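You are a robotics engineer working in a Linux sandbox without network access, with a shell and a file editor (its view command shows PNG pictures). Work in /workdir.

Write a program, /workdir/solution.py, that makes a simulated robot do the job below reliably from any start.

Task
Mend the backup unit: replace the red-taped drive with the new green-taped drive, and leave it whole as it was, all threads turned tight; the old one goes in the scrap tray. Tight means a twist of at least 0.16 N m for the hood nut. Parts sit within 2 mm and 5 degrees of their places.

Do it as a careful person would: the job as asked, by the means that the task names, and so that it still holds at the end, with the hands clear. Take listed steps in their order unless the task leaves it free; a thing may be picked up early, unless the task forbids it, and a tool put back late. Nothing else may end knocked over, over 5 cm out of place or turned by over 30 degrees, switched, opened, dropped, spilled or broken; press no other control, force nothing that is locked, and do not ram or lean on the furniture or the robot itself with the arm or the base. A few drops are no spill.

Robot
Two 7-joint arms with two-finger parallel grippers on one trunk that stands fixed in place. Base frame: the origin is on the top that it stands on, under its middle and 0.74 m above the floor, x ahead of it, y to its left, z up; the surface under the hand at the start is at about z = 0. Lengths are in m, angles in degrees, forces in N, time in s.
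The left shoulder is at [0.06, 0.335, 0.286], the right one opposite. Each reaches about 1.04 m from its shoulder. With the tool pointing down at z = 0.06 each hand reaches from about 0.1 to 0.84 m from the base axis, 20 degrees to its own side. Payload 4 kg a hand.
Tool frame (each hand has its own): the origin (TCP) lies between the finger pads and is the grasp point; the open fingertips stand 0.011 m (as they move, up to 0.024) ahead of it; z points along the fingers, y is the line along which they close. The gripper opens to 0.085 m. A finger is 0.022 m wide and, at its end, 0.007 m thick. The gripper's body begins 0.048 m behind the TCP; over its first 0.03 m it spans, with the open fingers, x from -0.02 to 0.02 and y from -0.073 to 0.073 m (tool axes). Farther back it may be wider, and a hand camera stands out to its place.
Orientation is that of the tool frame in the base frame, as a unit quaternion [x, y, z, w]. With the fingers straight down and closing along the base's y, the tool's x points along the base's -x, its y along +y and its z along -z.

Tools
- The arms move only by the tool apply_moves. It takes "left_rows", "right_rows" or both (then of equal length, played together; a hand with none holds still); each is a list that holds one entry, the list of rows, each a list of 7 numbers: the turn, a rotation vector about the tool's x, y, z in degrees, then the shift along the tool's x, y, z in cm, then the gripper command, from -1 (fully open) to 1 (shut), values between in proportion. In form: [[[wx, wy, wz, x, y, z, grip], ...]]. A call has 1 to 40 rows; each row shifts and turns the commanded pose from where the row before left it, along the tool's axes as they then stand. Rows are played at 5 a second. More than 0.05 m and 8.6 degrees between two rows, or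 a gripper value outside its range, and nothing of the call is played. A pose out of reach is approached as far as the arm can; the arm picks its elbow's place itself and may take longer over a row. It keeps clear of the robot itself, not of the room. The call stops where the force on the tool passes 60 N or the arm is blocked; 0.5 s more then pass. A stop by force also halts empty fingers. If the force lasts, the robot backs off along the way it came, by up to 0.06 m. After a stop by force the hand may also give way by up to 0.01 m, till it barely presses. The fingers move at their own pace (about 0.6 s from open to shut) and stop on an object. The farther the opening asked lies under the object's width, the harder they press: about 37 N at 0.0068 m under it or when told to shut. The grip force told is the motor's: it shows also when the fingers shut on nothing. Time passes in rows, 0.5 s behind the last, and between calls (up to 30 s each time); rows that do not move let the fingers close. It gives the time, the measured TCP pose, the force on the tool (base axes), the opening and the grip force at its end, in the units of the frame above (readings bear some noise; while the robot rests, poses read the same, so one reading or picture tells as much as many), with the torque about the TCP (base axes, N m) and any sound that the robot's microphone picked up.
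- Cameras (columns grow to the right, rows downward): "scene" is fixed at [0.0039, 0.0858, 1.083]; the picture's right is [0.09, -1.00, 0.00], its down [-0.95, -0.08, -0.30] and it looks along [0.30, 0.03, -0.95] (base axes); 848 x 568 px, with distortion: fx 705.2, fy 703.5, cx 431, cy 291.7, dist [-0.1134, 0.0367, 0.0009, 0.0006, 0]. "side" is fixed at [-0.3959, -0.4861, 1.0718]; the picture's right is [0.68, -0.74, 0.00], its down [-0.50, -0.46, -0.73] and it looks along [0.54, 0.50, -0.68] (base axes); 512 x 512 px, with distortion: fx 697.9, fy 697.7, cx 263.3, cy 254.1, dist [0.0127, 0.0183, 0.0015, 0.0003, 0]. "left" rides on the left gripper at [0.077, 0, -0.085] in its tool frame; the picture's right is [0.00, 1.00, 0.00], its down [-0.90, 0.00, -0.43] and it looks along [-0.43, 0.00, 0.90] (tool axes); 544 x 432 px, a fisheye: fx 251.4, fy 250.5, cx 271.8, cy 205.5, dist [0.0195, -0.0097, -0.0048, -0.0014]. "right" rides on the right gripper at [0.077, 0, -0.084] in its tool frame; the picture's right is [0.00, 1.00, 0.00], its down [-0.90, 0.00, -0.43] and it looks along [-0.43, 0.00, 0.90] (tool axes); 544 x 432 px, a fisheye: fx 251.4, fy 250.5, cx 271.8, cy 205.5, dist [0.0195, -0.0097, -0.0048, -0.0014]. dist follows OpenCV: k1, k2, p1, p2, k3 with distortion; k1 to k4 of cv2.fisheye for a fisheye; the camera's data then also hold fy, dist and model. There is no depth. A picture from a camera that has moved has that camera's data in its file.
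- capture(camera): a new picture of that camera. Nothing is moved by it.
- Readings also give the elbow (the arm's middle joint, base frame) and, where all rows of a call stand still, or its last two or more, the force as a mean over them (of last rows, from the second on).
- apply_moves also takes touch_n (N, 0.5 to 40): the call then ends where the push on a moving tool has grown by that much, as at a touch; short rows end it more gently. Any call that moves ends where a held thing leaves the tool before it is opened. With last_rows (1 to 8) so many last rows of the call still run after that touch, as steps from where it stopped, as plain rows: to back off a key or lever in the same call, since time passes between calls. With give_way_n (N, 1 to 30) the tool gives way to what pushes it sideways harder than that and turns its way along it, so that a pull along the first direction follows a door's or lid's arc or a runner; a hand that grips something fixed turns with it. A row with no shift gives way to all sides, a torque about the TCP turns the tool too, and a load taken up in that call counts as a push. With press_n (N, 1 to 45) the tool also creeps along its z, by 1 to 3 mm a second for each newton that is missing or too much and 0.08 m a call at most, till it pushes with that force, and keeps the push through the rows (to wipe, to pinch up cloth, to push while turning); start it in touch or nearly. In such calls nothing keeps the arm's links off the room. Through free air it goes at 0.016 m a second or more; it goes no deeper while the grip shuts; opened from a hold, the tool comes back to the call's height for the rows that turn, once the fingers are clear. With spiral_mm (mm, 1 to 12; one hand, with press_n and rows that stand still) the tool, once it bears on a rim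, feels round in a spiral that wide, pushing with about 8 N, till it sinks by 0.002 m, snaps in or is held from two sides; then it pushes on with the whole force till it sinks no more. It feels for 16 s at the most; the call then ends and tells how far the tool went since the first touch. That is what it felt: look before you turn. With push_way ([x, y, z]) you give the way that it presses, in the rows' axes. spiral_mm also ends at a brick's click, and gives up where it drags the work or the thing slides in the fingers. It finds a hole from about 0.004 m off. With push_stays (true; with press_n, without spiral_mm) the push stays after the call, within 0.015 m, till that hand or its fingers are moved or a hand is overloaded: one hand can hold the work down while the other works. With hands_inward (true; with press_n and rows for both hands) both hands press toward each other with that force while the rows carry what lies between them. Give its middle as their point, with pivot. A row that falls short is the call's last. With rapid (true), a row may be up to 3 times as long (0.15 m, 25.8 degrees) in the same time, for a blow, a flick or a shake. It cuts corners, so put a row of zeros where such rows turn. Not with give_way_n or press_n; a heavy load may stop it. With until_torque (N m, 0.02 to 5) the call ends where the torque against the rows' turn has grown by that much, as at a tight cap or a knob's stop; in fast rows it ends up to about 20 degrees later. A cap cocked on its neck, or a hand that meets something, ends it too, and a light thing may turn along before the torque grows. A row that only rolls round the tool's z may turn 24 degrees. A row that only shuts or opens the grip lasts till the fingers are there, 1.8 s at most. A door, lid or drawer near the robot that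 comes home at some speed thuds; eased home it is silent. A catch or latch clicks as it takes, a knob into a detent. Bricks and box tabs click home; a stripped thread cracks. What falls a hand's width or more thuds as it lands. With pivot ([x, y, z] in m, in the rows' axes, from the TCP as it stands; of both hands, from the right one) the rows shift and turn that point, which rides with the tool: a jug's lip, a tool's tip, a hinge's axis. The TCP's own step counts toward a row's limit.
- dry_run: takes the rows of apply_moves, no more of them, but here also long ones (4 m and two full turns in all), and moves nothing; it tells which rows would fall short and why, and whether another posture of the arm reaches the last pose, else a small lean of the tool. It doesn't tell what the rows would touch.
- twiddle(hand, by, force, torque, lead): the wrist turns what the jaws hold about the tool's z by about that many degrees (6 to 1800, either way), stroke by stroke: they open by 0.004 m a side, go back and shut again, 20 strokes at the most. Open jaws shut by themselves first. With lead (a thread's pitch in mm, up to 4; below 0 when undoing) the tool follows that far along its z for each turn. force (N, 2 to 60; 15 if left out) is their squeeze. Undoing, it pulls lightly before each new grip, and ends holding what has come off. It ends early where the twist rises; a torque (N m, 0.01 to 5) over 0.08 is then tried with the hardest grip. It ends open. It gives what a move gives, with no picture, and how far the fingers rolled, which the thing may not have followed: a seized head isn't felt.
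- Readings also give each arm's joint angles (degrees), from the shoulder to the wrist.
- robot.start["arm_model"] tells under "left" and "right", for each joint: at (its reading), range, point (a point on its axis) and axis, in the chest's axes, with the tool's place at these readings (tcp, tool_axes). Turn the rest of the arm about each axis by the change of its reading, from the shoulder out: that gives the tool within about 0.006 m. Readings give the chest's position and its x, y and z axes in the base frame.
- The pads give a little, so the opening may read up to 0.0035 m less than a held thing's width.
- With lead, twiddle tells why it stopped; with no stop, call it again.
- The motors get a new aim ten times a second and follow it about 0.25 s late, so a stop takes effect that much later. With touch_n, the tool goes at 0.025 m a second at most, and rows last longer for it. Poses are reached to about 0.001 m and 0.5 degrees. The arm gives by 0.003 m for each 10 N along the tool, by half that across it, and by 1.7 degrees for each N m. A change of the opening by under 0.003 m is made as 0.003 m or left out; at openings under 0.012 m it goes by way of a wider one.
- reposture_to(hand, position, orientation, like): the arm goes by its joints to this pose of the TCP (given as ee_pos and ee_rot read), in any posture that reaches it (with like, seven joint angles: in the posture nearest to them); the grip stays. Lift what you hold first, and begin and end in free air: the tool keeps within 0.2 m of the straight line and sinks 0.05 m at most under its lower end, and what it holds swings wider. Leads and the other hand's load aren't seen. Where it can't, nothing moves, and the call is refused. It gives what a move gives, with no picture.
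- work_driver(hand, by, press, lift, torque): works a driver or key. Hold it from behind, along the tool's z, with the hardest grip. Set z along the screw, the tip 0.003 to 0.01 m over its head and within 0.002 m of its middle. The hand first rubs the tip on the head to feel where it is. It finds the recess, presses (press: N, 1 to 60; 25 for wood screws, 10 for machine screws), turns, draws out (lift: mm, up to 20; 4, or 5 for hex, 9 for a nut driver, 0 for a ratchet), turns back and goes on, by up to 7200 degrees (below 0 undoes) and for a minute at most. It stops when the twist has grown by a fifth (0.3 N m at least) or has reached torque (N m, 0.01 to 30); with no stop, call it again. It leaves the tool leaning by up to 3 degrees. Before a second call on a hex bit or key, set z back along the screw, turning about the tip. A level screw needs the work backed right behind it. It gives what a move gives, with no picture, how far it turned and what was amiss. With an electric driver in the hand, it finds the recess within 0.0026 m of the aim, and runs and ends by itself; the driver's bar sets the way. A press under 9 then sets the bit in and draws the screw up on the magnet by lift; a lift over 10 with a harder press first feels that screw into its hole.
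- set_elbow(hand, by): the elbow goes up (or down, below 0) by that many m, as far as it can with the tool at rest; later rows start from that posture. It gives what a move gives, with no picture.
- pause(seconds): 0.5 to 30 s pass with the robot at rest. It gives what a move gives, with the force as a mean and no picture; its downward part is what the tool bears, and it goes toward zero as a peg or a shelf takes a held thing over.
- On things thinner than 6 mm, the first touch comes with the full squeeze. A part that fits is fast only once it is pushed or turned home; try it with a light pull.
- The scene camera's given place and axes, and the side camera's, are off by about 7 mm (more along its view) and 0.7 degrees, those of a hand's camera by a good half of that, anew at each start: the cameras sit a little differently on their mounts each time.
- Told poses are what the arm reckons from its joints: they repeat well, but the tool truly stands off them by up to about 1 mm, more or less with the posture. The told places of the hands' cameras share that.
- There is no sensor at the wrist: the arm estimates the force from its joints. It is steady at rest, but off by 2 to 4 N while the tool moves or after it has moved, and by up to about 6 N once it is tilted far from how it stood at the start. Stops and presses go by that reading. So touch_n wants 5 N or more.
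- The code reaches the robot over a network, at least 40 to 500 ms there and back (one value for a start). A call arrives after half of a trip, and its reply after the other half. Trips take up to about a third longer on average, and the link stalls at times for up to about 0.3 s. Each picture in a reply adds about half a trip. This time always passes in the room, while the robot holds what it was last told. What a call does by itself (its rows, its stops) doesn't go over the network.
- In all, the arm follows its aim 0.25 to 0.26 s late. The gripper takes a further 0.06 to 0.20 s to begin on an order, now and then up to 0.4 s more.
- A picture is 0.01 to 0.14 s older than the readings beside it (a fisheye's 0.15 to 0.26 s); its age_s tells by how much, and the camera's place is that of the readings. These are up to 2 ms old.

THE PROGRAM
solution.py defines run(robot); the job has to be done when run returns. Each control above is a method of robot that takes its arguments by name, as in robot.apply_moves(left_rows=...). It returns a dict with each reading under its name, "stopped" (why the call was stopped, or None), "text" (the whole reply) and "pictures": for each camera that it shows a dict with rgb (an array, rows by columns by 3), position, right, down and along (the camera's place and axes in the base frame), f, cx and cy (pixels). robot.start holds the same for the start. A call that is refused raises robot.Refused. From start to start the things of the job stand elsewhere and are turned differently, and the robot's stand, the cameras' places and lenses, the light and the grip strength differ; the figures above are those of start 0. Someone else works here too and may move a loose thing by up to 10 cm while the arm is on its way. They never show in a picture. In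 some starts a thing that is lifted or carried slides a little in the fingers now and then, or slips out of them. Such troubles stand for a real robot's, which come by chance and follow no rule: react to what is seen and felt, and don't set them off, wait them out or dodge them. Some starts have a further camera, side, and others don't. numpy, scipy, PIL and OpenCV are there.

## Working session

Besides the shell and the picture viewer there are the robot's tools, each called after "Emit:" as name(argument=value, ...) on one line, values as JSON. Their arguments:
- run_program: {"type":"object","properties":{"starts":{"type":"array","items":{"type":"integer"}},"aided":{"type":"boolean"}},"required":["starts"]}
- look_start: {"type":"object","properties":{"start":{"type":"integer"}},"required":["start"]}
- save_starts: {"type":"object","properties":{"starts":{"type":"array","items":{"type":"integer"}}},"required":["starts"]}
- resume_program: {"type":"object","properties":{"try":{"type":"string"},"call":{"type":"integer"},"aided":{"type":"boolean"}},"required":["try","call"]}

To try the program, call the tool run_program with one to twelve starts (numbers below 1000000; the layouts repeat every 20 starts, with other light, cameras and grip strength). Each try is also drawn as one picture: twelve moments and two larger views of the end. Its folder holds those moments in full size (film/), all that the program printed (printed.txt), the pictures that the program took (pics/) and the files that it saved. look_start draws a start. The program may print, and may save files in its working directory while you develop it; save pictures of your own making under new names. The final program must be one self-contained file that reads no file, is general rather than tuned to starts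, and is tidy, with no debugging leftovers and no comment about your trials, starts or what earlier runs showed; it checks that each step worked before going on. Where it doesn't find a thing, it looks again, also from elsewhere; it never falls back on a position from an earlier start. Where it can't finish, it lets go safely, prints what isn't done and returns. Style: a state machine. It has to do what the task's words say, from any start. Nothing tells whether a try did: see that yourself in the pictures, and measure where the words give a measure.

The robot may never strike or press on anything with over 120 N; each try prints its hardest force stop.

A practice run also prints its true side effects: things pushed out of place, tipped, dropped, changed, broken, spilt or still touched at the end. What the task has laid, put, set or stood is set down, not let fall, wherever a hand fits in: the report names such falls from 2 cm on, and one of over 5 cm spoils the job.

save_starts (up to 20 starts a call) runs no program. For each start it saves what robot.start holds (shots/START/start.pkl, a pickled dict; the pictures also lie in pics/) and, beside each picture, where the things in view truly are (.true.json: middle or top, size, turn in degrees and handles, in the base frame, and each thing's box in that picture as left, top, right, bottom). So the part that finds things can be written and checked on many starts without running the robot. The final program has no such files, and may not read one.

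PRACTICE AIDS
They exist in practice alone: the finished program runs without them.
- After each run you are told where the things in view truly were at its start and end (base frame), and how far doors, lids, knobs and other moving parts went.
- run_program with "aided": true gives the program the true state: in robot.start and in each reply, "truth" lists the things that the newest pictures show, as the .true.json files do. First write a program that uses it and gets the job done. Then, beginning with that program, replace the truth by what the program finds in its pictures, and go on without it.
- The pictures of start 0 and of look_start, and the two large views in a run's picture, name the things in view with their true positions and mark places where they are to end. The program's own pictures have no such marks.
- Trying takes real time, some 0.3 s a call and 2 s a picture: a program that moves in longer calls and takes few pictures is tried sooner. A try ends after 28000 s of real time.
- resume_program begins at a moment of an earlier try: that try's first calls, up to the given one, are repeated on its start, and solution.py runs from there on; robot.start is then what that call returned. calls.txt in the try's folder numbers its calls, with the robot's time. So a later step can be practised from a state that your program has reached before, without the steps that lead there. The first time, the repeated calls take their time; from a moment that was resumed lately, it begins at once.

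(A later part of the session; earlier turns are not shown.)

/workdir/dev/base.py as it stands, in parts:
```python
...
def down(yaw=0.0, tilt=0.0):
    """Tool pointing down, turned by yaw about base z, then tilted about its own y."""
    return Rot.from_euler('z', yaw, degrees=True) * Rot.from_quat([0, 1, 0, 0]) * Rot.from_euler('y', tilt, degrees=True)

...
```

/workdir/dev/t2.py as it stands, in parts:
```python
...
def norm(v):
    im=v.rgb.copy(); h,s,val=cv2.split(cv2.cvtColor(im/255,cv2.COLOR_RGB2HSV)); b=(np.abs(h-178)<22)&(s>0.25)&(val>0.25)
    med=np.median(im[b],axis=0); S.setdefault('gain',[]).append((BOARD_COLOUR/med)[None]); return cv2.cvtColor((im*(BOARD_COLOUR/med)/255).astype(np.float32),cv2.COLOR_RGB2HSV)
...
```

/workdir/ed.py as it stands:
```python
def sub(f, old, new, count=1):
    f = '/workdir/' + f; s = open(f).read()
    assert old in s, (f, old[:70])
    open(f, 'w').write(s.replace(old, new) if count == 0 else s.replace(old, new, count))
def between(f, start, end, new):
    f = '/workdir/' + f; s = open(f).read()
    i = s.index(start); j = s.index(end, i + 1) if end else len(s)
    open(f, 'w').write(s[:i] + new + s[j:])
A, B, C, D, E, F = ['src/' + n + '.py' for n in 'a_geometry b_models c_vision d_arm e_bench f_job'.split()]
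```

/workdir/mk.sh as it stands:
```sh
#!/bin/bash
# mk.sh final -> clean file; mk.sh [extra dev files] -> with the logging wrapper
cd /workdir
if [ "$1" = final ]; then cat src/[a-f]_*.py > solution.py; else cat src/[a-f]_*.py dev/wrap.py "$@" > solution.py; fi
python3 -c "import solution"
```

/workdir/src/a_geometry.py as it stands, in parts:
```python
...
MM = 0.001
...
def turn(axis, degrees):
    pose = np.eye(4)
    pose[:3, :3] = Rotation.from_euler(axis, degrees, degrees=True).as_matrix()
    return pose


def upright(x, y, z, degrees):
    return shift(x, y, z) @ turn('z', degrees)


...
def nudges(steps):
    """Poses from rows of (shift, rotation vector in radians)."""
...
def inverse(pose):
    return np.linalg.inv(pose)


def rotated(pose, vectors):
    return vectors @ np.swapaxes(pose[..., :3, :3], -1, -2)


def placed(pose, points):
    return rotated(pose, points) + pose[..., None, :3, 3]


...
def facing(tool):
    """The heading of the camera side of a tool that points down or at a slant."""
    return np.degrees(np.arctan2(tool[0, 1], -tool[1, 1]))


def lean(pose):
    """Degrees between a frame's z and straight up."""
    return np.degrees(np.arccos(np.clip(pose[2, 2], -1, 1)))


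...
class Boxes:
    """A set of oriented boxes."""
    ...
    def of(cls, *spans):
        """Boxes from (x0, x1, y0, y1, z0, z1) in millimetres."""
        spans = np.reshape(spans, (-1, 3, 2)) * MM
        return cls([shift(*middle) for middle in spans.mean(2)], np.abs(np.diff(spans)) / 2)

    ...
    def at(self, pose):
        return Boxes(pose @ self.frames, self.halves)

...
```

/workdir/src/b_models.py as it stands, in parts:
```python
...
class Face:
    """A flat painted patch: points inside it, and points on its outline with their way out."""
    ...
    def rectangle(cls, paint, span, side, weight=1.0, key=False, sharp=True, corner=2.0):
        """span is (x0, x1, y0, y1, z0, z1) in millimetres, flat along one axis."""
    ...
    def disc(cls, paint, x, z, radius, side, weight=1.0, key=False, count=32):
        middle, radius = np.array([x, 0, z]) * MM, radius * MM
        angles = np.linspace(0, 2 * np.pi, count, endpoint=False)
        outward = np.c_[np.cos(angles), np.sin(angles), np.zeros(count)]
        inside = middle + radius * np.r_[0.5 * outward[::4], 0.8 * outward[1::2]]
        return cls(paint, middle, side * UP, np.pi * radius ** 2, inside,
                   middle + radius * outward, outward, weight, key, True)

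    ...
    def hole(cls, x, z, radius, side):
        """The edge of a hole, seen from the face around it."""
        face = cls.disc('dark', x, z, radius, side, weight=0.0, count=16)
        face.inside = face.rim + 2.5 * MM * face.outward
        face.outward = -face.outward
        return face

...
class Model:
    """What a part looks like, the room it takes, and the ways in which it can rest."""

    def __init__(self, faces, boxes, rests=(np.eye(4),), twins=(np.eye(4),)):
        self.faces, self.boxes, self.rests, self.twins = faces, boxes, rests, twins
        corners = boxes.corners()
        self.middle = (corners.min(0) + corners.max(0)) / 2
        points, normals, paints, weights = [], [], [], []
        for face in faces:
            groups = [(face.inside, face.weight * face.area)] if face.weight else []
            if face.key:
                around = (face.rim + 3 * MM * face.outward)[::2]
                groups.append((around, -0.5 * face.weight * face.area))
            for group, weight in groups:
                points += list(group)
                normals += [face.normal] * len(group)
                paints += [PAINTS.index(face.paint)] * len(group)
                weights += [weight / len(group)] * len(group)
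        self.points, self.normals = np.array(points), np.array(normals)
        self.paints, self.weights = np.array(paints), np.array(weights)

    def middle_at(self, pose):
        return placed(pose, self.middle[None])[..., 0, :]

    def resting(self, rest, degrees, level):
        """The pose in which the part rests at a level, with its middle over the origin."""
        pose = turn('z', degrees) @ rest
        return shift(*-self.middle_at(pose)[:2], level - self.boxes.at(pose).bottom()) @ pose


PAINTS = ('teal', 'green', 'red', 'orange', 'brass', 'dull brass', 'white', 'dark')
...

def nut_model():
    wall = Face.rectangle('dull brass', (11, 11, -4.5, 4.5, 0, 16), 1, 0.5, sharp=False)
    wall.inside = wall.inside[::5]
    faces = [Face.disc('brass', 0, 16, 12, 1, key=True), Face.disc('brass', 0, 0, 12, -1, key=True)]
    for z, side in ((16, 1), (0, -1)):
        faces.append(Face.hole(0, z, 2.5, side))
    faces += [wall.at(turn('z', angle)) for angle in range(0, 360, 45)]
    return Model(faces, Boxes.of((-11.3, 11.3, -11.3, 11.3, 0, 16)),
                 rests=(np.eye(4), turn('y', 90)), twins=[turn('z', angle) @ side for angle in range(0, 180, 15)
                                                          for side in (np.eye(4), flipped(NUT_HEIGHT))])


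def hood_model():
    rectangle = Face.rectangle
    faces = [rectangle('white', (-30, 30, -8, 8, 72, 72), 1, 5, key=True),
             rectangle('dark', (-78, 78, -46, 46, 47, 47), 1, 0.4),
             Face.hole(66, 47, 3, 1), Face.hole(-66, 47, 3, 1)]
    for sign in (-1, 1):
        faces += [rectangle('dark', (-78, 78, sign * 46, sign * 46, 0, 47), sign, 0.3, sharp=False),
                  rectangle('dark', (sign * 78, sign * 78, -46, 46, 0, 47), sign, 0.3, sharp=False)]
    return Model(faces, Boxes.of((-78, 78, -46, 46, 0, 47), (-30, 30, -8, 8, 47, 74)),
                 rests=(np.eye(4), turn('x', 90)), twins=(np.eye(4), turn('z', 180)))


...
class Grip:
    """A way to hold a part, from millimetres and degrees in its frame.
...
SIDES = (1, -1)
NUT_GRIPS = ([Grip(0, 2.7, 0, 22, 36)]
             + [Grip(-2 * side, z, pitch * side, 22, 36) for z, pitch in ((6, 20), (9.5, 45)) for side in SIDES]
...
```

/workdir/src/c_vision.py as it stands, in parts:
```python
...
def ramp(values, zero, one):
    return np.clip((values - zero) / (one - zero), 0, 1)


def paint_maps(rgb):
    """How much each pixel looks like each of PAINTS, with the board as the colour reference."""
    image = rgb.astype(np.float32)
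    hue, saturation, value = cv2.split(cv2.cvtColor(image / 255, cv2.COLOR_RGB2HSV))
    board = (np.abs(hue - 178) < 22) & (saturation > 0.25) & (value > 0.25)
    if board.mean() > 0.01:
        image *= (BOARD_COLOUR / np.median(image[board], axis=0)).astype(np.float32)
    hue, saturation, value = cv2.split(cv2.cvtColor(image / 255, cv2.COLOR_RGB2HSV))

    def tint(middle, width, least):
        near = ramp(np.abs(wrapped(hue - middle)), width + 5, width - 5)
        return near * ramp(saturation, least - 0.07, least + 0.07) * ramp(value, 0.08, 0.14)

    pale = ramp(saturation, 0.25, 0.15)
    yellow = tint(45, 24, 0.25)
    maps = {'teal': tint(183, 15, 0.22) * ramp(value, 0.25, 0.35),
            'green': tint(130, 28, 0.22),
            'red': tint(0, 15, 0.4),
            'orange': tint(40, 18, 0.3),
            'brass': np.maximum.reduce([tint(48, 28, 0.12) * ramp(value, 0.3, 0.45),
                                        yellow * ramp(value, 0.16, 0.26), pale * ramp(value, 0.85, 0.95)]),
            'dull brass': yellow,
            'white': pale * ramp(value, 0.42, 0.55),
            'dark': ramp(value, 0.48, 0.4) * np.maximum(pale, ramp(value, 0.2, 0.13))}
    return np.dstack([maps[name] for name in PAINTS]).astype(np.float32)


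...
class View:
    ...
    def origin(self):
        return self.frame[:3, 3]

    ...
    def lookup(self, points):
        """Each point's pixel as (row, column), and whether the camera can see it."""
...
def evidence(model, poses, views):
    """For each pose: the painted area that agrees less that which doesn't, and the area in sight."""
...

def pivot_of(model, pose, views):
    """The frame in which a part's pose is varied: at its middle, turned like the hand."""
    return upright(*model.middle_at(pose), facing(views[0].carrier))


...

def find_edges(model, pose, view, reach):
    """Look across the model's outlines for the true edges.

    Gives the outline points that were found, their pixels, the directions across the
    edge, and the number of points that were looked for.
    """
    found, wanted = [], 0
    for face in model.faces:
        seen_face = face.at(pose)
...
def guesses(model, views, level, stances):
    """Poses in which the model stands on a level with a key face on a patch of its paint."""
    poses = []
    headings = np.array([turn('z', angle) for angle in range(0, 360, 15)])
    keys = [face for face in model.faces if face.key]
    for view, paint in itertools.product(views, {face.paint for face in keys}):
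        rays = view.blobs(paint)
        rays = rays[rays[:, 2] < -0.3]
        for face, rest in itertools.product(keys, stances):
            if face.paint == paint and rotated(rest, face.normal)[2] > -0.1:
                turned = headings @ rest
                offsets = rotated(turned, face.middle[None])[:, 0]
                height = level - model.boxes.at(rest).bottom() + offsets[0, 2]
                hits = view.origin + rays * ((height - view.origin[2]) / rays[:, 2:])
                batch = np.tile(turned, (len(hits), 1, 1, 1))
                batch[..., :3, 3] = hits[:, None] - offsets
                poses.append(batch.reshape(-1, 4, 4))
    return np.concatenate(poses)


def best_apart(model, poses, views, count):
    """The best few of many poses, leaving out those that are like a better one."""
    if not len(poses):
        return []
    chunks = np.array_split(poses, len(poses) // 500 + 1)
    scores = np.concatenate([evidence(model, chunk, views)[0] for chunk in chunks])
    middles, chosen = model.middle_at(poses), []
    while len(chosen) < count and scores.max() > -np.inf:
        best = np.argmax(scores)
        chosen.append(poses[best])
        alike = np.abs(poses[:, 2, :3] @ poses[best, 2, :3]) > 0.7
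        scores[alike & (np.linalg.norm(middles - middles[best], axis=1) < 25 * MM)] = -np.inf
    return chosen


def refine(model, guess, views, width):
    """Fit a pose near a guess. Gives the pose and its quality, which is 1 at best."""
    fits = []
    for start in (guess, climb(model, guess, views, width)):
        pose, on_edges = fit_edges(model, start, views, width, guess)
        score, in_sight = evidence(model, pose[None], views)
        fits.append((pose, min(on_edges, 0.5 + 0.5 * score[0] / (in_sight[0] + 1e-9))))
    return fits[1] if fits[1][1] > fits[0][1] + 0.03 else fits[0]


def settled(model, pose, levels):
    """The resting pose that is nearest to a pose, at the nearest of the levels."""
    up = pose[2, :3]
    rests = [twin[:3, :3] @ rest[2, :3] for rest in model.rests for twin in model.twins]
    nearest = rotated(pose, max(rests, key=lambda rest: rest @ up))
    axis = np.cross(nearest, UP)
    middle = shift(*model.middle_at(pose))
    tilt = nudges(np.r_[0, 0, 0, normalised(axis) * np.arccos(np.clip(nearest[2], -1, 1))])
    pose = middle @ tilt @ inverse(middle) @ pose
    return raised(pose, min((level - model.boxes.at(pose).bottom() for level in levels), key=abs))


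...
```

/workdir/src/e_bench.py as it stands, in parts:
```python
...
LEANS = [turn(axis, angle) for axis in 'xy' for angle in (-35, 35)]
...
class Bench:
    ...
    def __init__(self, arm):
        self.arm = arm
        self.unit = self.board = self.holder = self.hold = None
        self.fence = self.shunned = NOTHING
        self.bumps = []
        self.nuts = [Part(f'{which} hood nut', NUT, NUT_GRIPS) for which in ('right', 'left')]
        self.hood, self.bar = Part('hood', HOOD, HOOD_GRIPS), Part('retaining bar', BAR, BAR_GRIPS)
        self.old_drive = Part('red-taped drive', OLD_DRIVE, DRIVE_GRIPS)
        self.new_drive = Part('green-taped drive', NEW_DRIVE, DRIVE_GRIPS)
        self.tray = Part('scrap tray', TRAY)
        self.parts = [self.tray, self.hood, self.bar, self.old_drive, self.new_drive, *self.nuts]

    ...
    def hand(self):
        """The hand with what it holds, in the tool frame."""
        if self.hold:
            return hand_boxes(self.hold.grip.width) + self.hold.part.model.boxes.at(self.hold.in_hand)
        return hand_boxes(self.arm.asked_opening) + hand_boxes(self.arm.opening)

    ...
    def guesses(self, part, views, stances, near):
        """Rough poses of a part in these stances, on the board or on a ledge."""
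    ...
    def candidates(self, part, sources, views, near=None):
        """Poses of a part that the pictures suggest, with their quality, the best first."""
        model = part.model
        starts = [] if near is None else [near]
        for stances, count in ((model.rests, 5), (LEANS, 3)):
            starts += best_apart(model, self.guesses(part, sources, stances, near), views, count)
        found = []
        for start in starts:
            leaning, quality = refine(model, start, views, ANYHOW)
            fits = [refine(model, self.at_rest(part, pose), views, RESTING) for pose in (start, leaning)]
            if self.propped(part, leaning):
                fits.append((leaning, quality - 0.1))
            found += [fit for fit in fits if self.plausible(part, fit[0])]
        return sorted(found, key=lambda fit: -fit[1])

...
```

View /workdir/a.png

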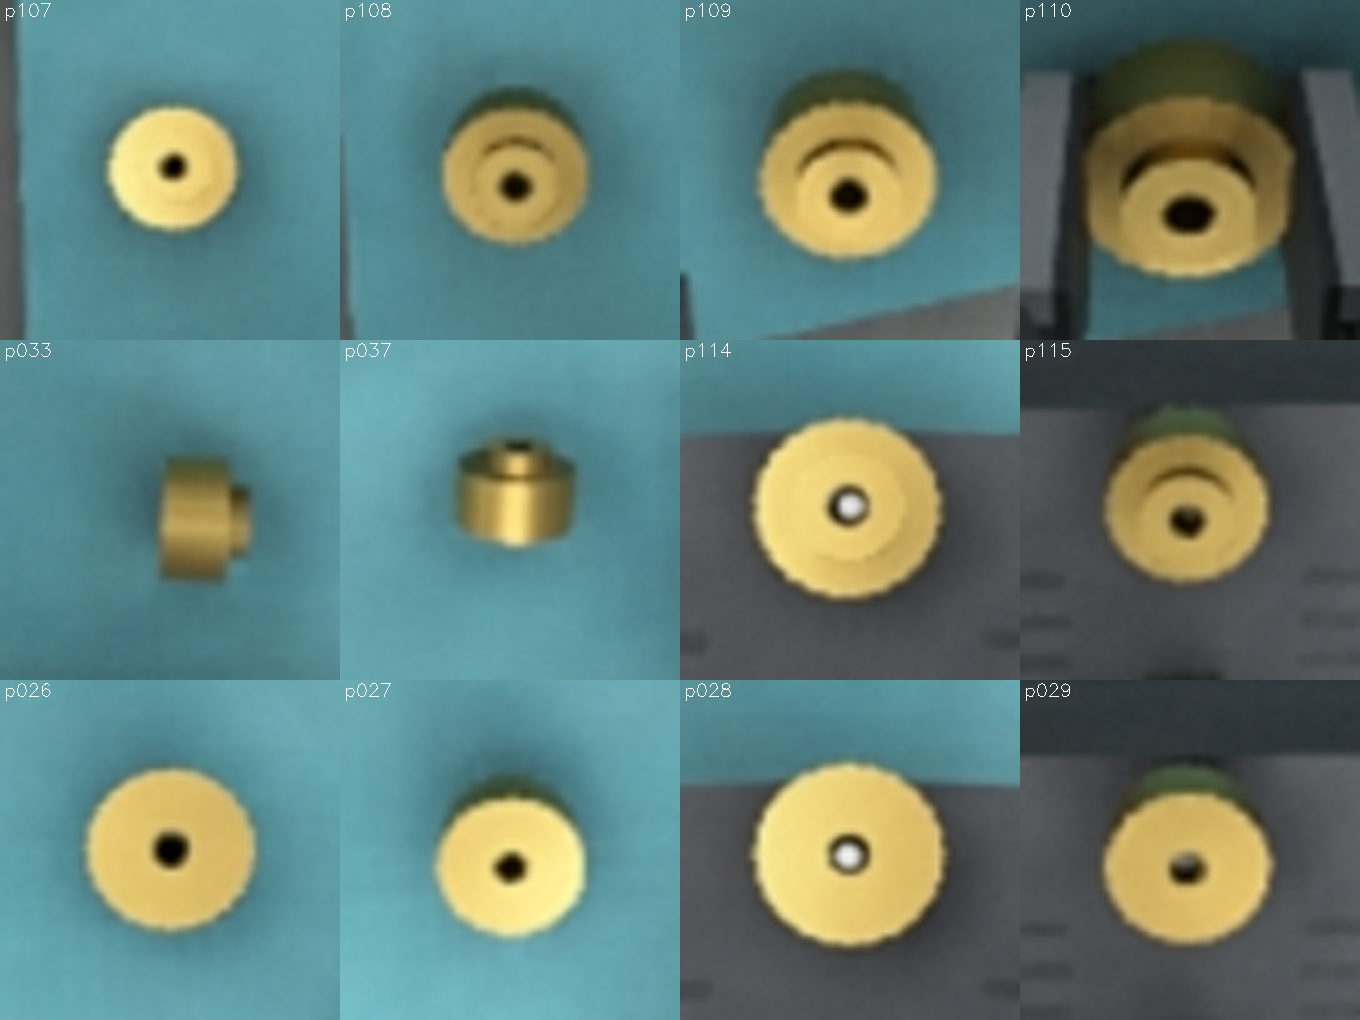

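```bash
cd /workdir && cat > e2.py <<'E'
from ed import *
between(B, "def nut_model():", "def hood_model():", '''def nut_model():
    """A knurled barrel on a narrow collar; the thread takes only with the collar down."""
    wall = Face.rectangle('dull brass', (11, 11, -4.5, 4.5, 4, 16), 1, 0.5, sharp=False)
    wall.inside = wall.inside[::5]
    faces = [Face.disc('brass', 0, 16, 12, 1, key=True), Face.hole(0, 16, 2.5, 1),
             Face.disc('brass', 0, 4, 12, -1, key=True), Face.hole(0, 0, 2.5, -1)]
    faces += [wall.at(turn('z', angle)) for angle in range(0, 360, 45)]
    return Model(faces, Boxes.of((-11.3, 11.3, -11.3, 11.3, 4, 16), (-6.5, 6.5, -6.5, 6.5, 0, 4)),
                 rests=(np.eye(4), turn('y', 90), turn('y', 180)),
                 twins=[turn('z', angle) for angle in range(0, 180, 15)], is_round=True)


''')
sub(B, '''    """What a part looks like, the room it takes, and the ways in which it can rest."""

    def __init__(self, faces, boxes, rests=(np.eye(4),), twins=(np.eye(4),)):
        self.faces, self.boxes, self.rests, self.twins = faces, boxes, rests, twins
''', '''    """What a part looks like, the room it takes, the ways it can rest, and the turns that leave it alike.

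    The boxes of a round part stand for barrels about its z.
    """

    def __init__(self, faces, boxes, rests=(np.eye(4),), twins=(np.eye(4),), is_round=False):
        self.faces, self.boxes, self.rests, self.twins, self.is_round = faces, boxes, rests, twins, is_round
''')
between(B, "NUT_GRIPS = ", "HOOD_GRIPS", '''NUT_GRIPS = [Grip(0, 2.7, 0, 22, 36)] + [
    Grip(x * side, z, pitch * side, 22, 36)
    for x, z, pitch in ((-2, 6, 20), (-2, 9.5, 45), (-2, 6.5, 135), (-8, 10, 90)) for side in SIDES]
''')
sub(C, "            'dull brass': yellow,\n", "            'dull brass': tint(70, 50, 0.2),\n")
sub(C, "    yellow = tint(45, 24, 0.25)\n", "")
sub(C, '''            'brass': np.maximum.reduce([tint(48, 28, 0.12) * ramp(value, 0.3, 0.45),
                                        yellow * ramp(value, 0.16, 0.26), pale * ramp(value, 0.85, 0.95)]),
''', '''            'brass': np.maximum.reduce([tint(48, 28, 0.12) * ramp(value, 0.3, 0.45),
                                        tint(45, 24, 0.25) * ramp(value, 0.16, 0.26),
                                        pale * ramp(value, 0.85, 0.95)]),
''')
between(C, "def pivot_of(", "def find_edges(", '''def outline_match(model, poses, views):
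    """For each pose of a round part: how well its outline and the brass in the pictures coincide."""
    cloud = model.middle + np.random.default_rng(0).uniform(-16 * MM, 16 * MM, (900, 3))
    both, either = 0.0, 1.0
    for view in views:
        row, column, seen = view.lookup(placed(poses, cloud))
        brass = view.paints[row, column, PAINTS.index('dull brass')] * seen
        eye = placed(inverse(poses), view.origin[None])
        rays, covered = cloud - eye + 1e-9, 0.0
        closest = -(eye * rays)[..., :2].sum(-1) / (rays ** 2)[..., :2].sum(-1)
        for frame, (radius, _, half) in zip(model.boxes.frames, model.boxes.halves):
            ends = np.sort([(frame[2, 3] + end - eye[..., 2]) / rays[..., 2] for end in (-half, half)], axis=0)
            off_axis = np.linalg.norm((eye + np.clip(closest, *ends)[..., None] * rays)[..., :2], axis=-1)
            covered = np.maximum(covered, ramp(off_axis, radius + MM, radius) * seen)
        both, either = both + np.minimum(brass, covered).sum(-1), either + np.maximum(brass, covered).sum(-1)
    return both / either


def pivot_of(model, pose, views):
    """The frame in which a part's pose is varied: at its middle, turned like the hand."""
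    return upright(*model.middle_at(pose), facing(views[0].carrier))


def climb(score, pivot, pose, width, rounds=9, tries=120):
    """Improve a pose's score by ever narrower random steps."""
    random = np.random.default_rng(0)
    mean, best, best_score = np.zeros(6), pose, -np.inf
    for _ in range(rounds):
        steps = mean + width * np.r_[np.zeros((1, 6)), random.standard_normal((tries, 6))]
        poses = pivot @ nudges(steps) @ (inverse(pivot) @ pose)
        scores = score(poses)
        scores -= 0.02 * np.abs(scores).max() * np.linalg.norm(steps[:, 3:], axis=1)
        elite = np.argsort(-scores)[:tries // 8]
        mean, width = steps[elite].mean(0), 0.75 * steps[elite].std(0) + 0.15 * width
        if scores[elite[0]] > best_score:
            best, best_score = poses[elite[0]], scores[elite[0]]
    return best


def fit_outline(model, guess, views, width):
    """Fit a round part that lies on its side. Unless it is held, it may point any way."""
    pivot, free = pivot_of(model, guess, views), width[5] > np.radians(3)
    starts = [pivot @ turn('z', angle) @ inverse(pivot) @ guess for angle in range(0, 360 if free else 1, 90)]
    width = np.r_[width[:5], np.radians(25) if free else width[5]]
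    poses = np.array([climb(lambda trials: outline_match(model, trials, views), pivot, start, width, tries=64)
                      for start in starts])
    matches = outline_match(model, poses, views)
    return poses[np.argmax(matches)], matches.max() ** 2


''')
sub(C, '''    fits = []
    for start in (guess, climb(model, guess, views, width)):
''', '''    if model.is_round and 45 < lean(guess) < 135:
        return fit_outline(model, guess, views, width)
    climbed = climb(lambda trials: evidence(model, trials, views)[0], pivot_of(model, guess, views), guess, width)
    fits = []
    for start in (guess, climbed):
''')
sub(C, '''    rests = [twin[:3, :3] @ rest[2, :3] for rest in model.rests for twin in model.twins]
    nearest = rotated(pose, max(rests, key=lambda rest: rest @ up))
''', '''    nearest = rotated(pose, max((rest[2, :3] for rest in model.rests), key=lambda rest: rest @ up))
''')
sub(C, '''        alike = np.abs(poses[:, 2, :3] @ poses[best, 2, :3]) > 0.7
        scores[alike & (np.linalg.norm(middles - middles[best], axis=1) < 25 * MM)] = -np.inf
''', '''        scores[np.linalg.norm(middles - middles[best], axis=1) < 25 * MM] = -np.inf
''')
sub(C, "leaving out those that are like a better one", "leaving out those that lie close to a better one")
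sub(C, "    poses = []\n    headings", "    poses = [np.zeros((0, 4, 4))]\n    headings")
sub(E, '''        for stances, count in ((model.rests, 5), (LEANS, 3)):
            starts += best_apart(model, self.guesses(part, sources, stances, near), views, count)
''', '''        for stances in (*([rest] for rest in model.rests), LEANS):
            starts += best_apart(model, self.guesses(part, sources, stances, near), views, 3 if near is None else 2)
''')
E
python3 e2.py && ./mk.sh && cat dev/t9.py | head -40
```

```text
exec(open('/workdir/dev/t7.py').read().split("if __name__")[0])
job=make(.24,.1); b=job.bench; b.new_drive.pose=None; b.nuts[0].pose=upright(.390,-.1057,.008,0); b.nuts[1].lost=True
V=[load('runs/018_start15/p087.pkl',b.solids(b.nuts[1]))]
t0=time.time(); print([(fm(p),round(float(q),2)) for p,q in b.candidates(b.nuts[1],V,V)],time.time()-t0)
```

```bash
cd /workdir && wc -l src/*.py && cat mk.sh && cat src/a_geometry.py src/b_models.py
```

```text
  203 src/a_geometry.py
  196 src/b_models.py
  382 src/c_vision.py
  162 src/d_arm.py
  475 src/e_bench.py
  443 src/f_job.py
 1861 total
#!/bin/bash
# mk.sh final -> clean file; mk.sh [extra dev files] -> with the logging wrapper
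cd /workdir
if [ "$1" = final ]; then cat src/[a-f]_*.py > solution.py; else cat src/[a-f]_*.py dev/wrap.py "$@" > solution.py; fi
python3 -c "import solution"
"""Mend the backup unit: swap the red-taped drive for the green-taped one.

One arm does the work, guided by its hand camera. Every part is a small model of
painted faces and boxes: the faces are fitted to pictures to get the part's pose,
the boxes keep grasps and paths clear. A state machine takes the unit apart and
puts it together; each state looks first, so it can be entered again after a mishap.

Poses are 4 x 4 matrices in metres. A part's frame has its origin under the middle
of its foot, z up, and y along the line on which the fingers close on it.
"""
import itertools
from contextlib import suppress
from enum import Enum, auto

import cv2
import numpy as np
from scipy.optimize import least_squares
from scipy.spatial.transform import Rotation

MM = 0.001
UP = np.array([0.0, 0.0, 1.0])

BOARD_TOP = 8 * MM
STUD_X = 66 * MM
STUD_TOP = 145 * MM
BAY_FLOOR = 20 * MM
BAR_SEAT = 120 * MM
HOOD_SEAT = 86 * MM
NUT_SEAT = 133 * MM
NUT_HEIGHT = 16 * MM
DRIVE_LENGTH = 100 * MM
TRAY_FLOOR = 4 * MM


class Mishap(Exception):
    """A step did not work, so its state has to look again and try anew."""


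class OutOfReach(Mishap):
    """The arm stopped short of a pose that it cannot take."""


# ---------------------------------------------------------------- poses and boxes

def shift(x=0.0, y=0.0, z=0.0):
    pose = np.eye(4)
    pose[:3, 3] = x, y, z
    return pose


def turn(axis, degrees):
    pose = np.eye(4)
    pose[:3, :3] = Rotation.from_euler(axis, degrees, degrees=True).as_matrix()
    return pose


def upright(x, y, z, degrees):
    return shift(x, y, z) @ turn('z', degrees)


def raised(pose, by):
    return shift(z=by) @ pose


def nudges(steps):
    """Poses from rows of (shift, rotation vector in radians)."""
    steps = np.asarray(steps, float)
    poses = np.zeros(steps.shape[:-1] + (4, 4))
    poses[..., :3, :3] = Rotation.from_rotvec(steps[..., 3:]).as_matrix()
    poses[..., :3, 3] = steps[..., :3]
    poses[..., 3, 3] = 1.0
    return poses


def step_of(pose):
    return np.r_[pose[:3, 3], Rotation.from_matrix(pose[:3, :3]).as_rotvec()]


def spread(x, y, z, about_x, about_y, about_z):
    """How far a pose may be off, from millimetres and degrees; x is toward the camera's side, z up."""
    return np.r_[np.array([x, y, z]) * MM, np.radians([about_x, about_y, about_z])] + 1e-6


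def inverse(pose):
    return np.linalg.inv(pose)


def rotated(pose, vectors):
    return vectors @ np.swapaxes(pose[..., :3, :3], -1, -2)


def placed(pose, points):
    return rotated(pose, points) + pose[..., None, :3, 3]


def normalised(vectors):
    return vectors / (np.linalg.norm(vectors, axis=-1, keepdims=True) + 1e-12)


def heading(pose):
    return np.degrees(np.arctan2(pose[1, 0], pose[0, 0]))


def facing(tool):
    """The heading of the camera side of a tool that points down or at a slant."""
    return np.degrees(np.arctan2(tool[0, 1], -tool[1, 1]))


def lean(pose):
    """Degrees between a frame's z and straight up."""
    return np.degrees(np.arccos(np.clip(pose[2, 2], -1, 1)))


def wrapped(degrees, middle=0.0):
    return (degrees - middle + 180) % 360 - 180 + middle


def apart(a, b):
    """Level distance between two poses."""
    return np.linalg.norm(a[:2, 3] - b[:2, 3])


FINGERS_DOWN = turn('x', 180)


class Boxes:
    """A set of oriented boxes."""

    def __init__(self, frames, halves):
        self.frames = np.reshape(frames, (-1, 4, 4))
        self.halves = np.reshape(halves, (-1, 3))

    @classmethod
    def of(cls, *spans):
        """Boxes from (x0, x1, y0, y1, z0, z1) in millimetres."""
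        spans = np.reshape(spans, (-1, 3, 2)) * MM
        return cls([shift(*middle) for middle in spans.mean(2)], np.abs(np.diff(spans)) / 2)

    def __add__(self, other):
        return Boxes(np.r_[self.frames, other.frames], np.r_[self.halves, other.halves])

    def at(self, pose):
        return Boxes(pose @ self.frames, self.halves)

    def corners(self):
        signs = np.array(list(itertools.product((-1, 1), repeat=3)))
        return placed(self.frames, signs * self.halves[:, None]).reshape(-1, 3)

    def bottom(self):
        return self.corners()[:, 2].min()

    def covers(self, points):
        """Whether each point lies over or under one of the boxes, which have to stand upright."""
        local = placed(np.linalg.inv(self.frames), points)
        return (np.abs(local[..., :2]) < self.halves[:, None, :2]).all(-1).any(0)

    def gap(self, other):
        """A lower bound of the distance to another set; below zero where they overlap."""
        if not len(other.halves):
            return np.inf
        mine, theirs = np.broadcast_arrays(np.swapaxes(self.frames[:, None, :3, :3], -1, -2),
                                           np.swapaxes(other.frames[None, :, :3, :3], -1, -2))
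        across = np.cross(mine[:, :, :, None], theirs[:, :, None]).reshape(*mine.shape[:2], 9, 3)
        axes = np.concatenate([mine, theirs, normalised(across)], axis=2)
        between = self.frames[:, None, :3, 3] - other.frames[None, :, :3, 3]
        gaps = np.abs(axes @ between[..., None])
        gaps -= np.abs(axes @ np.swapaxes(mine, -1, -2)) @ self.halves[:, None, :, None]
        gaps -= np.abs(axes @ np.swapaxes(theirs, -1, -2)) @ other.halves[None, :, :, None]
        gaps[np.linalg.norm(axes, axis=-1) < 0.5] = -np.inf
        return gaps.max(axis=(2, 3)).min()

    def depth(self, origin, rays):
        """Distance along each ray to the first box that it meets."""
        nearest = np.full(rays.shape[:-1], np.inf, np.float32)
        for frame, half in zip(self.frames, self.halves):
            start = (origin - frame[:3, 3]) @ frame[:3, :3]
            slope = rays @ frame[:3, :3] + 1e-9
            a, b = (-half - start) / slope, (half - start) / slope
            enter, leave = np.minimum(a, b).max(-1), np.maximum(a, b).min(-1)
            nearest = np.where((enter < leave) & (enter > 0), np.minimum(nearest, enter), nearest)
        return nearest


NOTHING = Boxes([], [])


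def fingertip(opening):
    """How far the fingertips stand ahead of the TCP."""
    return np.interp(opening / MM, [22, 40, 70, 85], [23.8, 22.3, 16, 11]) * MM


def hand_boxes(opening):
    """Fingers, linkage, body, wrist and camera in the tool frame."""
    side, tip = opening / MM / 2, fingertip(opening) / MM
    spans = [(-20, 20, -73, 73, -78, -48), (-38, 38, -60, 60, -140, -78),
             (-47, 47, -47, 47, -330, -140), (40, 100, -22, 22, -120, -72)]
    for sign in (-1, 1):
        spans += [(-11, 11, sign * side, sign * (side + 7.5), tip - 38, tip),
                  (-12, 12, sign * side, sign * (side + 16), tip - 46, tip - 19),
                  (-19, 19, sign * (side - 8), sign * (side + 31), -50, tip - 44)]
    return Boxes.of(*spans)


# ---------------------------------------------------------------- models of the parts

class Face:
    """A flat painted patch: points inside it, and points on its outline with their way out."""

    def __init__(self, paint, middle, normal, area, inside, rim, outward, weight, key, sharp):
        self.paint, self.middle, self.normal = paint, np.array(middle, float), np.array(normal, float)
        self.area, self.inside, self.rim, self.outward = area, inside, rim, outward
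        self.weight, self.key, self.sharp = weight, key, sharp

    @classmethod
    def rectangle(cls, paint, span, side, weight=1.0, key=False, sharp=True, corner=2.0):
        """span is (x0, x1, y0, y1, z0, z1) in millimetres, flat along one axis."""
        span = np.reshape(span, (3, 2)) * MM
        middle, half = span.mean(1), np.abs(np.diff(span))[:, 0] / 2
        flat = int(np.argmin(half))
        a, b = [axis for axis in range(3) if axis != flat]
        axes = np.eye(3)

        def cells(length, step):
            count = int(np.clip(round(2 * length / step), 2, 12))
            return ((np.arange(count) + 0.5) / count * 2 - 1) * length

        step = np.sqrt(half[a] * half[b]) / 2.5
        inside = [middle + i * axes[a] + j * axes[b]
                  for i in cells(half[a], step) for j in cells(half[b], step)]
        rim, outward = [], []
        for (along, across), sign in itertools.product(((a, b), (b, a)), (-1, 1)):
            for i in cells(max(half[along] - corner * MM, MM), 2 * MM):
                rim.append(middle + i * axes[along] + sign * half[across] * axes[across])
                outward.append(sign * axes[across])
        return cls(paint, middle, side * axes[flat], 4 * half[a] * half[b], np.array(inside),
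                   np.array(rim), np.array(outward), weight, key, sharp)

    @classmethod
    def disc(cls, paint, x, z, radius, side, weight=1.0, key=False, count=32):
        middle, radius = np.array([x, 0, z]) * MM, radius * MM
        angles = np.linspace(0, 2 * np.pi, count, endpoint=False)
        outward = np.c_[np.cos(angles), np.sin(angles), np.zeros(count)]
        inside = middle + radius * np.r_[0.5 * outward[::4], 0.8 * outward[1::2]]
        return cls(paint, middle, side * UP, np.pi * radius ** 2, inside,
                   middle + radius * outward, outward, weight, key, True)

    @classmethod
    def hole(cls, x, z, radius, side):
        """The edge of a hole, seen from the face around it."""
        face = cls.disc('dark', x, z, radius, side, weight=0.0, count=16)
        face.inside = face.rim + 2.5 * MM * face.outward
        face.outward = -face.outward
        return face

    def at(self, pose):
        return Face(self.paint, placed(pose, self.middle[None])[0], rotated(pose, self.normal),
                    self.area, placed(pose, self.inside), placed(pose, self.rim),
                    rotated(pose, self.outward), self.weight, self.key, self.sharp)


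class Model:
    """What a part looks like, the room it takes, the ways it can rest, and the turns that leave it alike.

    The boxes of a round part stand for barrels about its z.
    """

    def __init__(self, faces, boxes, rests=(np.eye(4),), twins=(np.eye(4),), is_round=False):
        self.faces, self.boxes, self.rests, self.twins, self.is_round = faces, boxes, rests, twins, is_round
        corners = boxes.corners()
        self.middle = (corners.min(0) + corners.max(0)) / 2
        points, normals, paints, weights = [], [], [], []
        for face in faces:
            groups = [(face.inside, face.weight * face.area)] if face.weight else []
            if face.key:
                around = (face.rim + 3 * MM * face.outward)[::2]
                groups.append((around, -0.5 * face.weight * face.area))
            for group, weight in groups:
                points += list(group)
                normals += [face.normal] * len(group)
                paints += [PAINTS.index(face.paint)] * len(group)
                weights += [weight / len(group)] * len(group)
        self.points, self.normals = np.array(points), np.array(normals)
        self.paints, self.weights = np.array(paints), np.array(weights)

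    def middle_at(self, pose):
        return placed(pose, self.middle[None])[..., 0, :]

    def resting(self, rest, degrees, level):
        """The pose in which the part rests at a level, with its middle over the origin."""
        pose = turn('z', degrees) @ rest
        return shift(*-self.middle_at(pose)[:2], level - self.boxes.at(pose).bottom()) @ pose


PAINTS = ('teal', 'green', 'red', 'orange', 'brass', 'dull brass', 'white', 'dark')


def flipped(height):
    return shift(z=height) @ turn('x', 180)


def drive_model(tape):
    rectangle = Face.rectangle
    faces = [rectangle(tape, (-4.7, 4.7, 14, 34, 100, 100), 1, 6, key=True),
             rectangle(tape, (-4.7, 4.7, -34, -14, 100, 100), 1, 6, key=True),
             rectangle('dark', (-4, 4, -13, 13, 100, 100), 1, 2, sharp=False),
             rectangle('green', (5, 5, -30, 30, 9, 51.5), 1, 1, key=True),
             rectangle('dark', (5, 5, -34, 34, 53, 100), 1, 0.4),
             rectangle(tape, (-5, -5, -27, 27, 78, 92), -1, 2, key=True),
             rectangle('white', (-5, -5, -33, 33, 6, 76), -1, 0.6, sharp=False)]
    label = rectangle('white', (-5, -5, -34, 34, 5, 99), -1, 0.0, corner=5)
    return Model(faces + [label], Boxes.of((-5, 5, -35, 35, 0, 100)),
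                 rests=(np.eye(4), turn('y', 90), turn('y', -90), turn('x', 90), turn('x', -90)))


def nut_model():
    """A knurled barrel on a narrow collar; the thread takes only with the collar down."""
    wall = Face.rectangle('dull brass', (11, 11, -4.5, 4.5, 4, 16), 1, 0.5, sharp=False)
    wall.inside = wall.inside[::5]
    faces = [Face.disc('brass', 0, 16, 12, 1, key=True), Face.hole(0, 16, 2.5, 1),
             Face.disc('brass', 0, 4, 12, -1, key=True), Face.hole(0, 0, 2.5, -1)]
    faces += [wall.at(turn('z', angle)) for angle in range(0, 360, 45)]
    return Model(faces, Boxes.of((-11.3, 11.3, -11.3, 11.3, 4, 16), (-6.5, 6.5, -6.5, 6.5, 0, 4)),
                 rests=(np.eye(4), turn('y', 90), turn('y', 180)),
                 twins=[turn('z', angle) for angle in range(0, 180, 15)], is_round=True)


def hood_model():
    rectangle = Face.rectangle
    faces = [rectangle('white', (-30, 30, -8, 8, 72, 72), 1, 5, key=True),
             rectangle('dark', (-78, 78, -46, 46, 47, 47), 1, 0.4),
             Face.hole(66, 47, 3, 1), Face.hole(-66, 47, 3, 1)]
    for sign in (-1, 1):
        faces += [rectangle('dark', (-78, 78, sign * 46, sign * 46, 0, 47), sign, 0.3, sharp=False),
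                  rectangle('dark', (sign * 78, sign * 78, -46, 46, 0, 47), sign, 0.3, sharp=False)]
    return Model(faces, Boxes.of((-78, 78, -46, 46, 0, 47), (-30, 30, -8, 8, 47, 74)),
                 rests=(np.eye(4), turn('x', 90)), twins=(np.eye(4), turn('z', 180)))


def bar_model():
    faces = []
    for z, sign in ((10, 1), (0, -1)):
        faces += [Face.rectangle('orange', (-73, 73, -12, 12, z, z), sign, key=True, corner=4),
                  Face.rectangle('orange', (-73, 73, sign * 12, sign * 12, 0, 10), sign, 0.7, sharp=False),
                  Face.hole(66, z, 3.2, sign), Face.hole(-66, z, 3.2, sign)]
    twins = [a @ b for a in (np.eye(4), flipped(10 * MM)) for b in (np.eye(4), turn('z', 180))]
    return Model(faces, Boxes.of((-73, 73, -12, 12, 0, 10)), rests=(np.eye(4), turn('x', 90)), twins=twins)


def tray_model():
    opening = Face.rectangle('red', (-80, 80, -62.5, 62.5, 35, 35), 1, key=True, corner=14)
    boxes = Boxes.of((-80, 80, -62.5, 62.5, 0, 4), (-80, 80, 59, 62.5, 0, 35), (-80, 80, -62.5, -59, 0, 35),
                     (76.5, 80, -62.5, 62.5, 0, 35), (-80, -76.5, -62.5, 62.5, 0, 35))
    return Model([opening], boxes, twins=(np.eye(4), turn('z', 180)))


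def rim_model():
    strips = []
    for sign in (-1, 1):
        strips += [(-75, 75, sign * 43.5, sign * 46, 86, 86), (sign * 75.5, sign * 78, -43, 43, 86, 86)]
    return Model([Face.rectangle('white', strip, 1, key=True) for strip in strips], CASE)


HOLDER = Boxes.of((-14, 14, -44, 44, 0, 38))
CASE = Boxes.of((-78, 78, -46, 46, 0, 86), (-87, 87, -55, 55, 0, 24),
                (62, 70, -4, 4, 86, 145), (-70, -62, -4, 4, 86, 145))
DRIVE_ROW = Boxes.of((-50, 50, -35, 35, 86, 120))
OLD_DRIVE, NEW_DRIVE = drive_model('red'), drive_model('green')
NUT, HOOD, BAR, TRAY, RIM = nut_model(), hood_model(), bar_model(), tray_model(), rim_model()
NUT_TOP = Model(NUT.faces[:1], NUT.boxes)
CLOSED_UNIT = Model([face.at(shift(z=HOOD_SEAT)) for face in HOOD.faces[:2]]
                    + [Face.disc('brass', x, 149, 12, 1, 8, key=True) for x in (-66, 66)], CASE)


class Grip:
    """A way to hold a part, from millimetres and degrees in its frame.

    The fingertips reach (x, z) with the hand leaning by pitch; across turns all that about z.
    """

    def __init__(self, x, z, pitch, width, opening, across=0):
        self.width, self.opening = width * MM, opening * MM
        self.from_top = pitch == across == 0
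        self.tool = (turn('z', across) @ shift(x * MM, 0, z * MM) @ turn('y', pitch)
                     @ FINGERS_DOWN @ shift(z=-fingertip(self.width)))


SIDES = (1, -1)
NUT_GRIPS = [Grip(0, 2.7, 0, 22, 36)] + [
    Grip(x * side, z, pitch * side, 22, 36)
    for x, z, pitch in ((-2, 6, 20), (-2, 9.5, 45), (-2, 6.5, 135), (-8, 10, 90)) for side in SIDES]
HOOD_GRIPS = [Grip(0, 51, 0, 16, 40)] + [Grip(2 * side, 58, 45 * side, 59, 80, across=90) for side in SIDES]
BAR_GRIPS = [Grip(x, 1.8, 0, 24, 42) for x in (0, 25, -25)]
DRIVE_GRIPS = ([Grip(0, 71, 0, 70, 85)]
               + [Grip(4.2 * side, z, pitch * side, 70, 85) for z, pitch in ((66, 45), (82, 45), (34, 135))
                  for side in SIDES]
               + [Grip(-3.5 * side, z, 90 * side, 70, 85) for z in (50, 30, 70) for side in SIDES]
               + [Grip(12 * side, 68, 45 * side, 10, 30, across=90) for side in SIDES])
```

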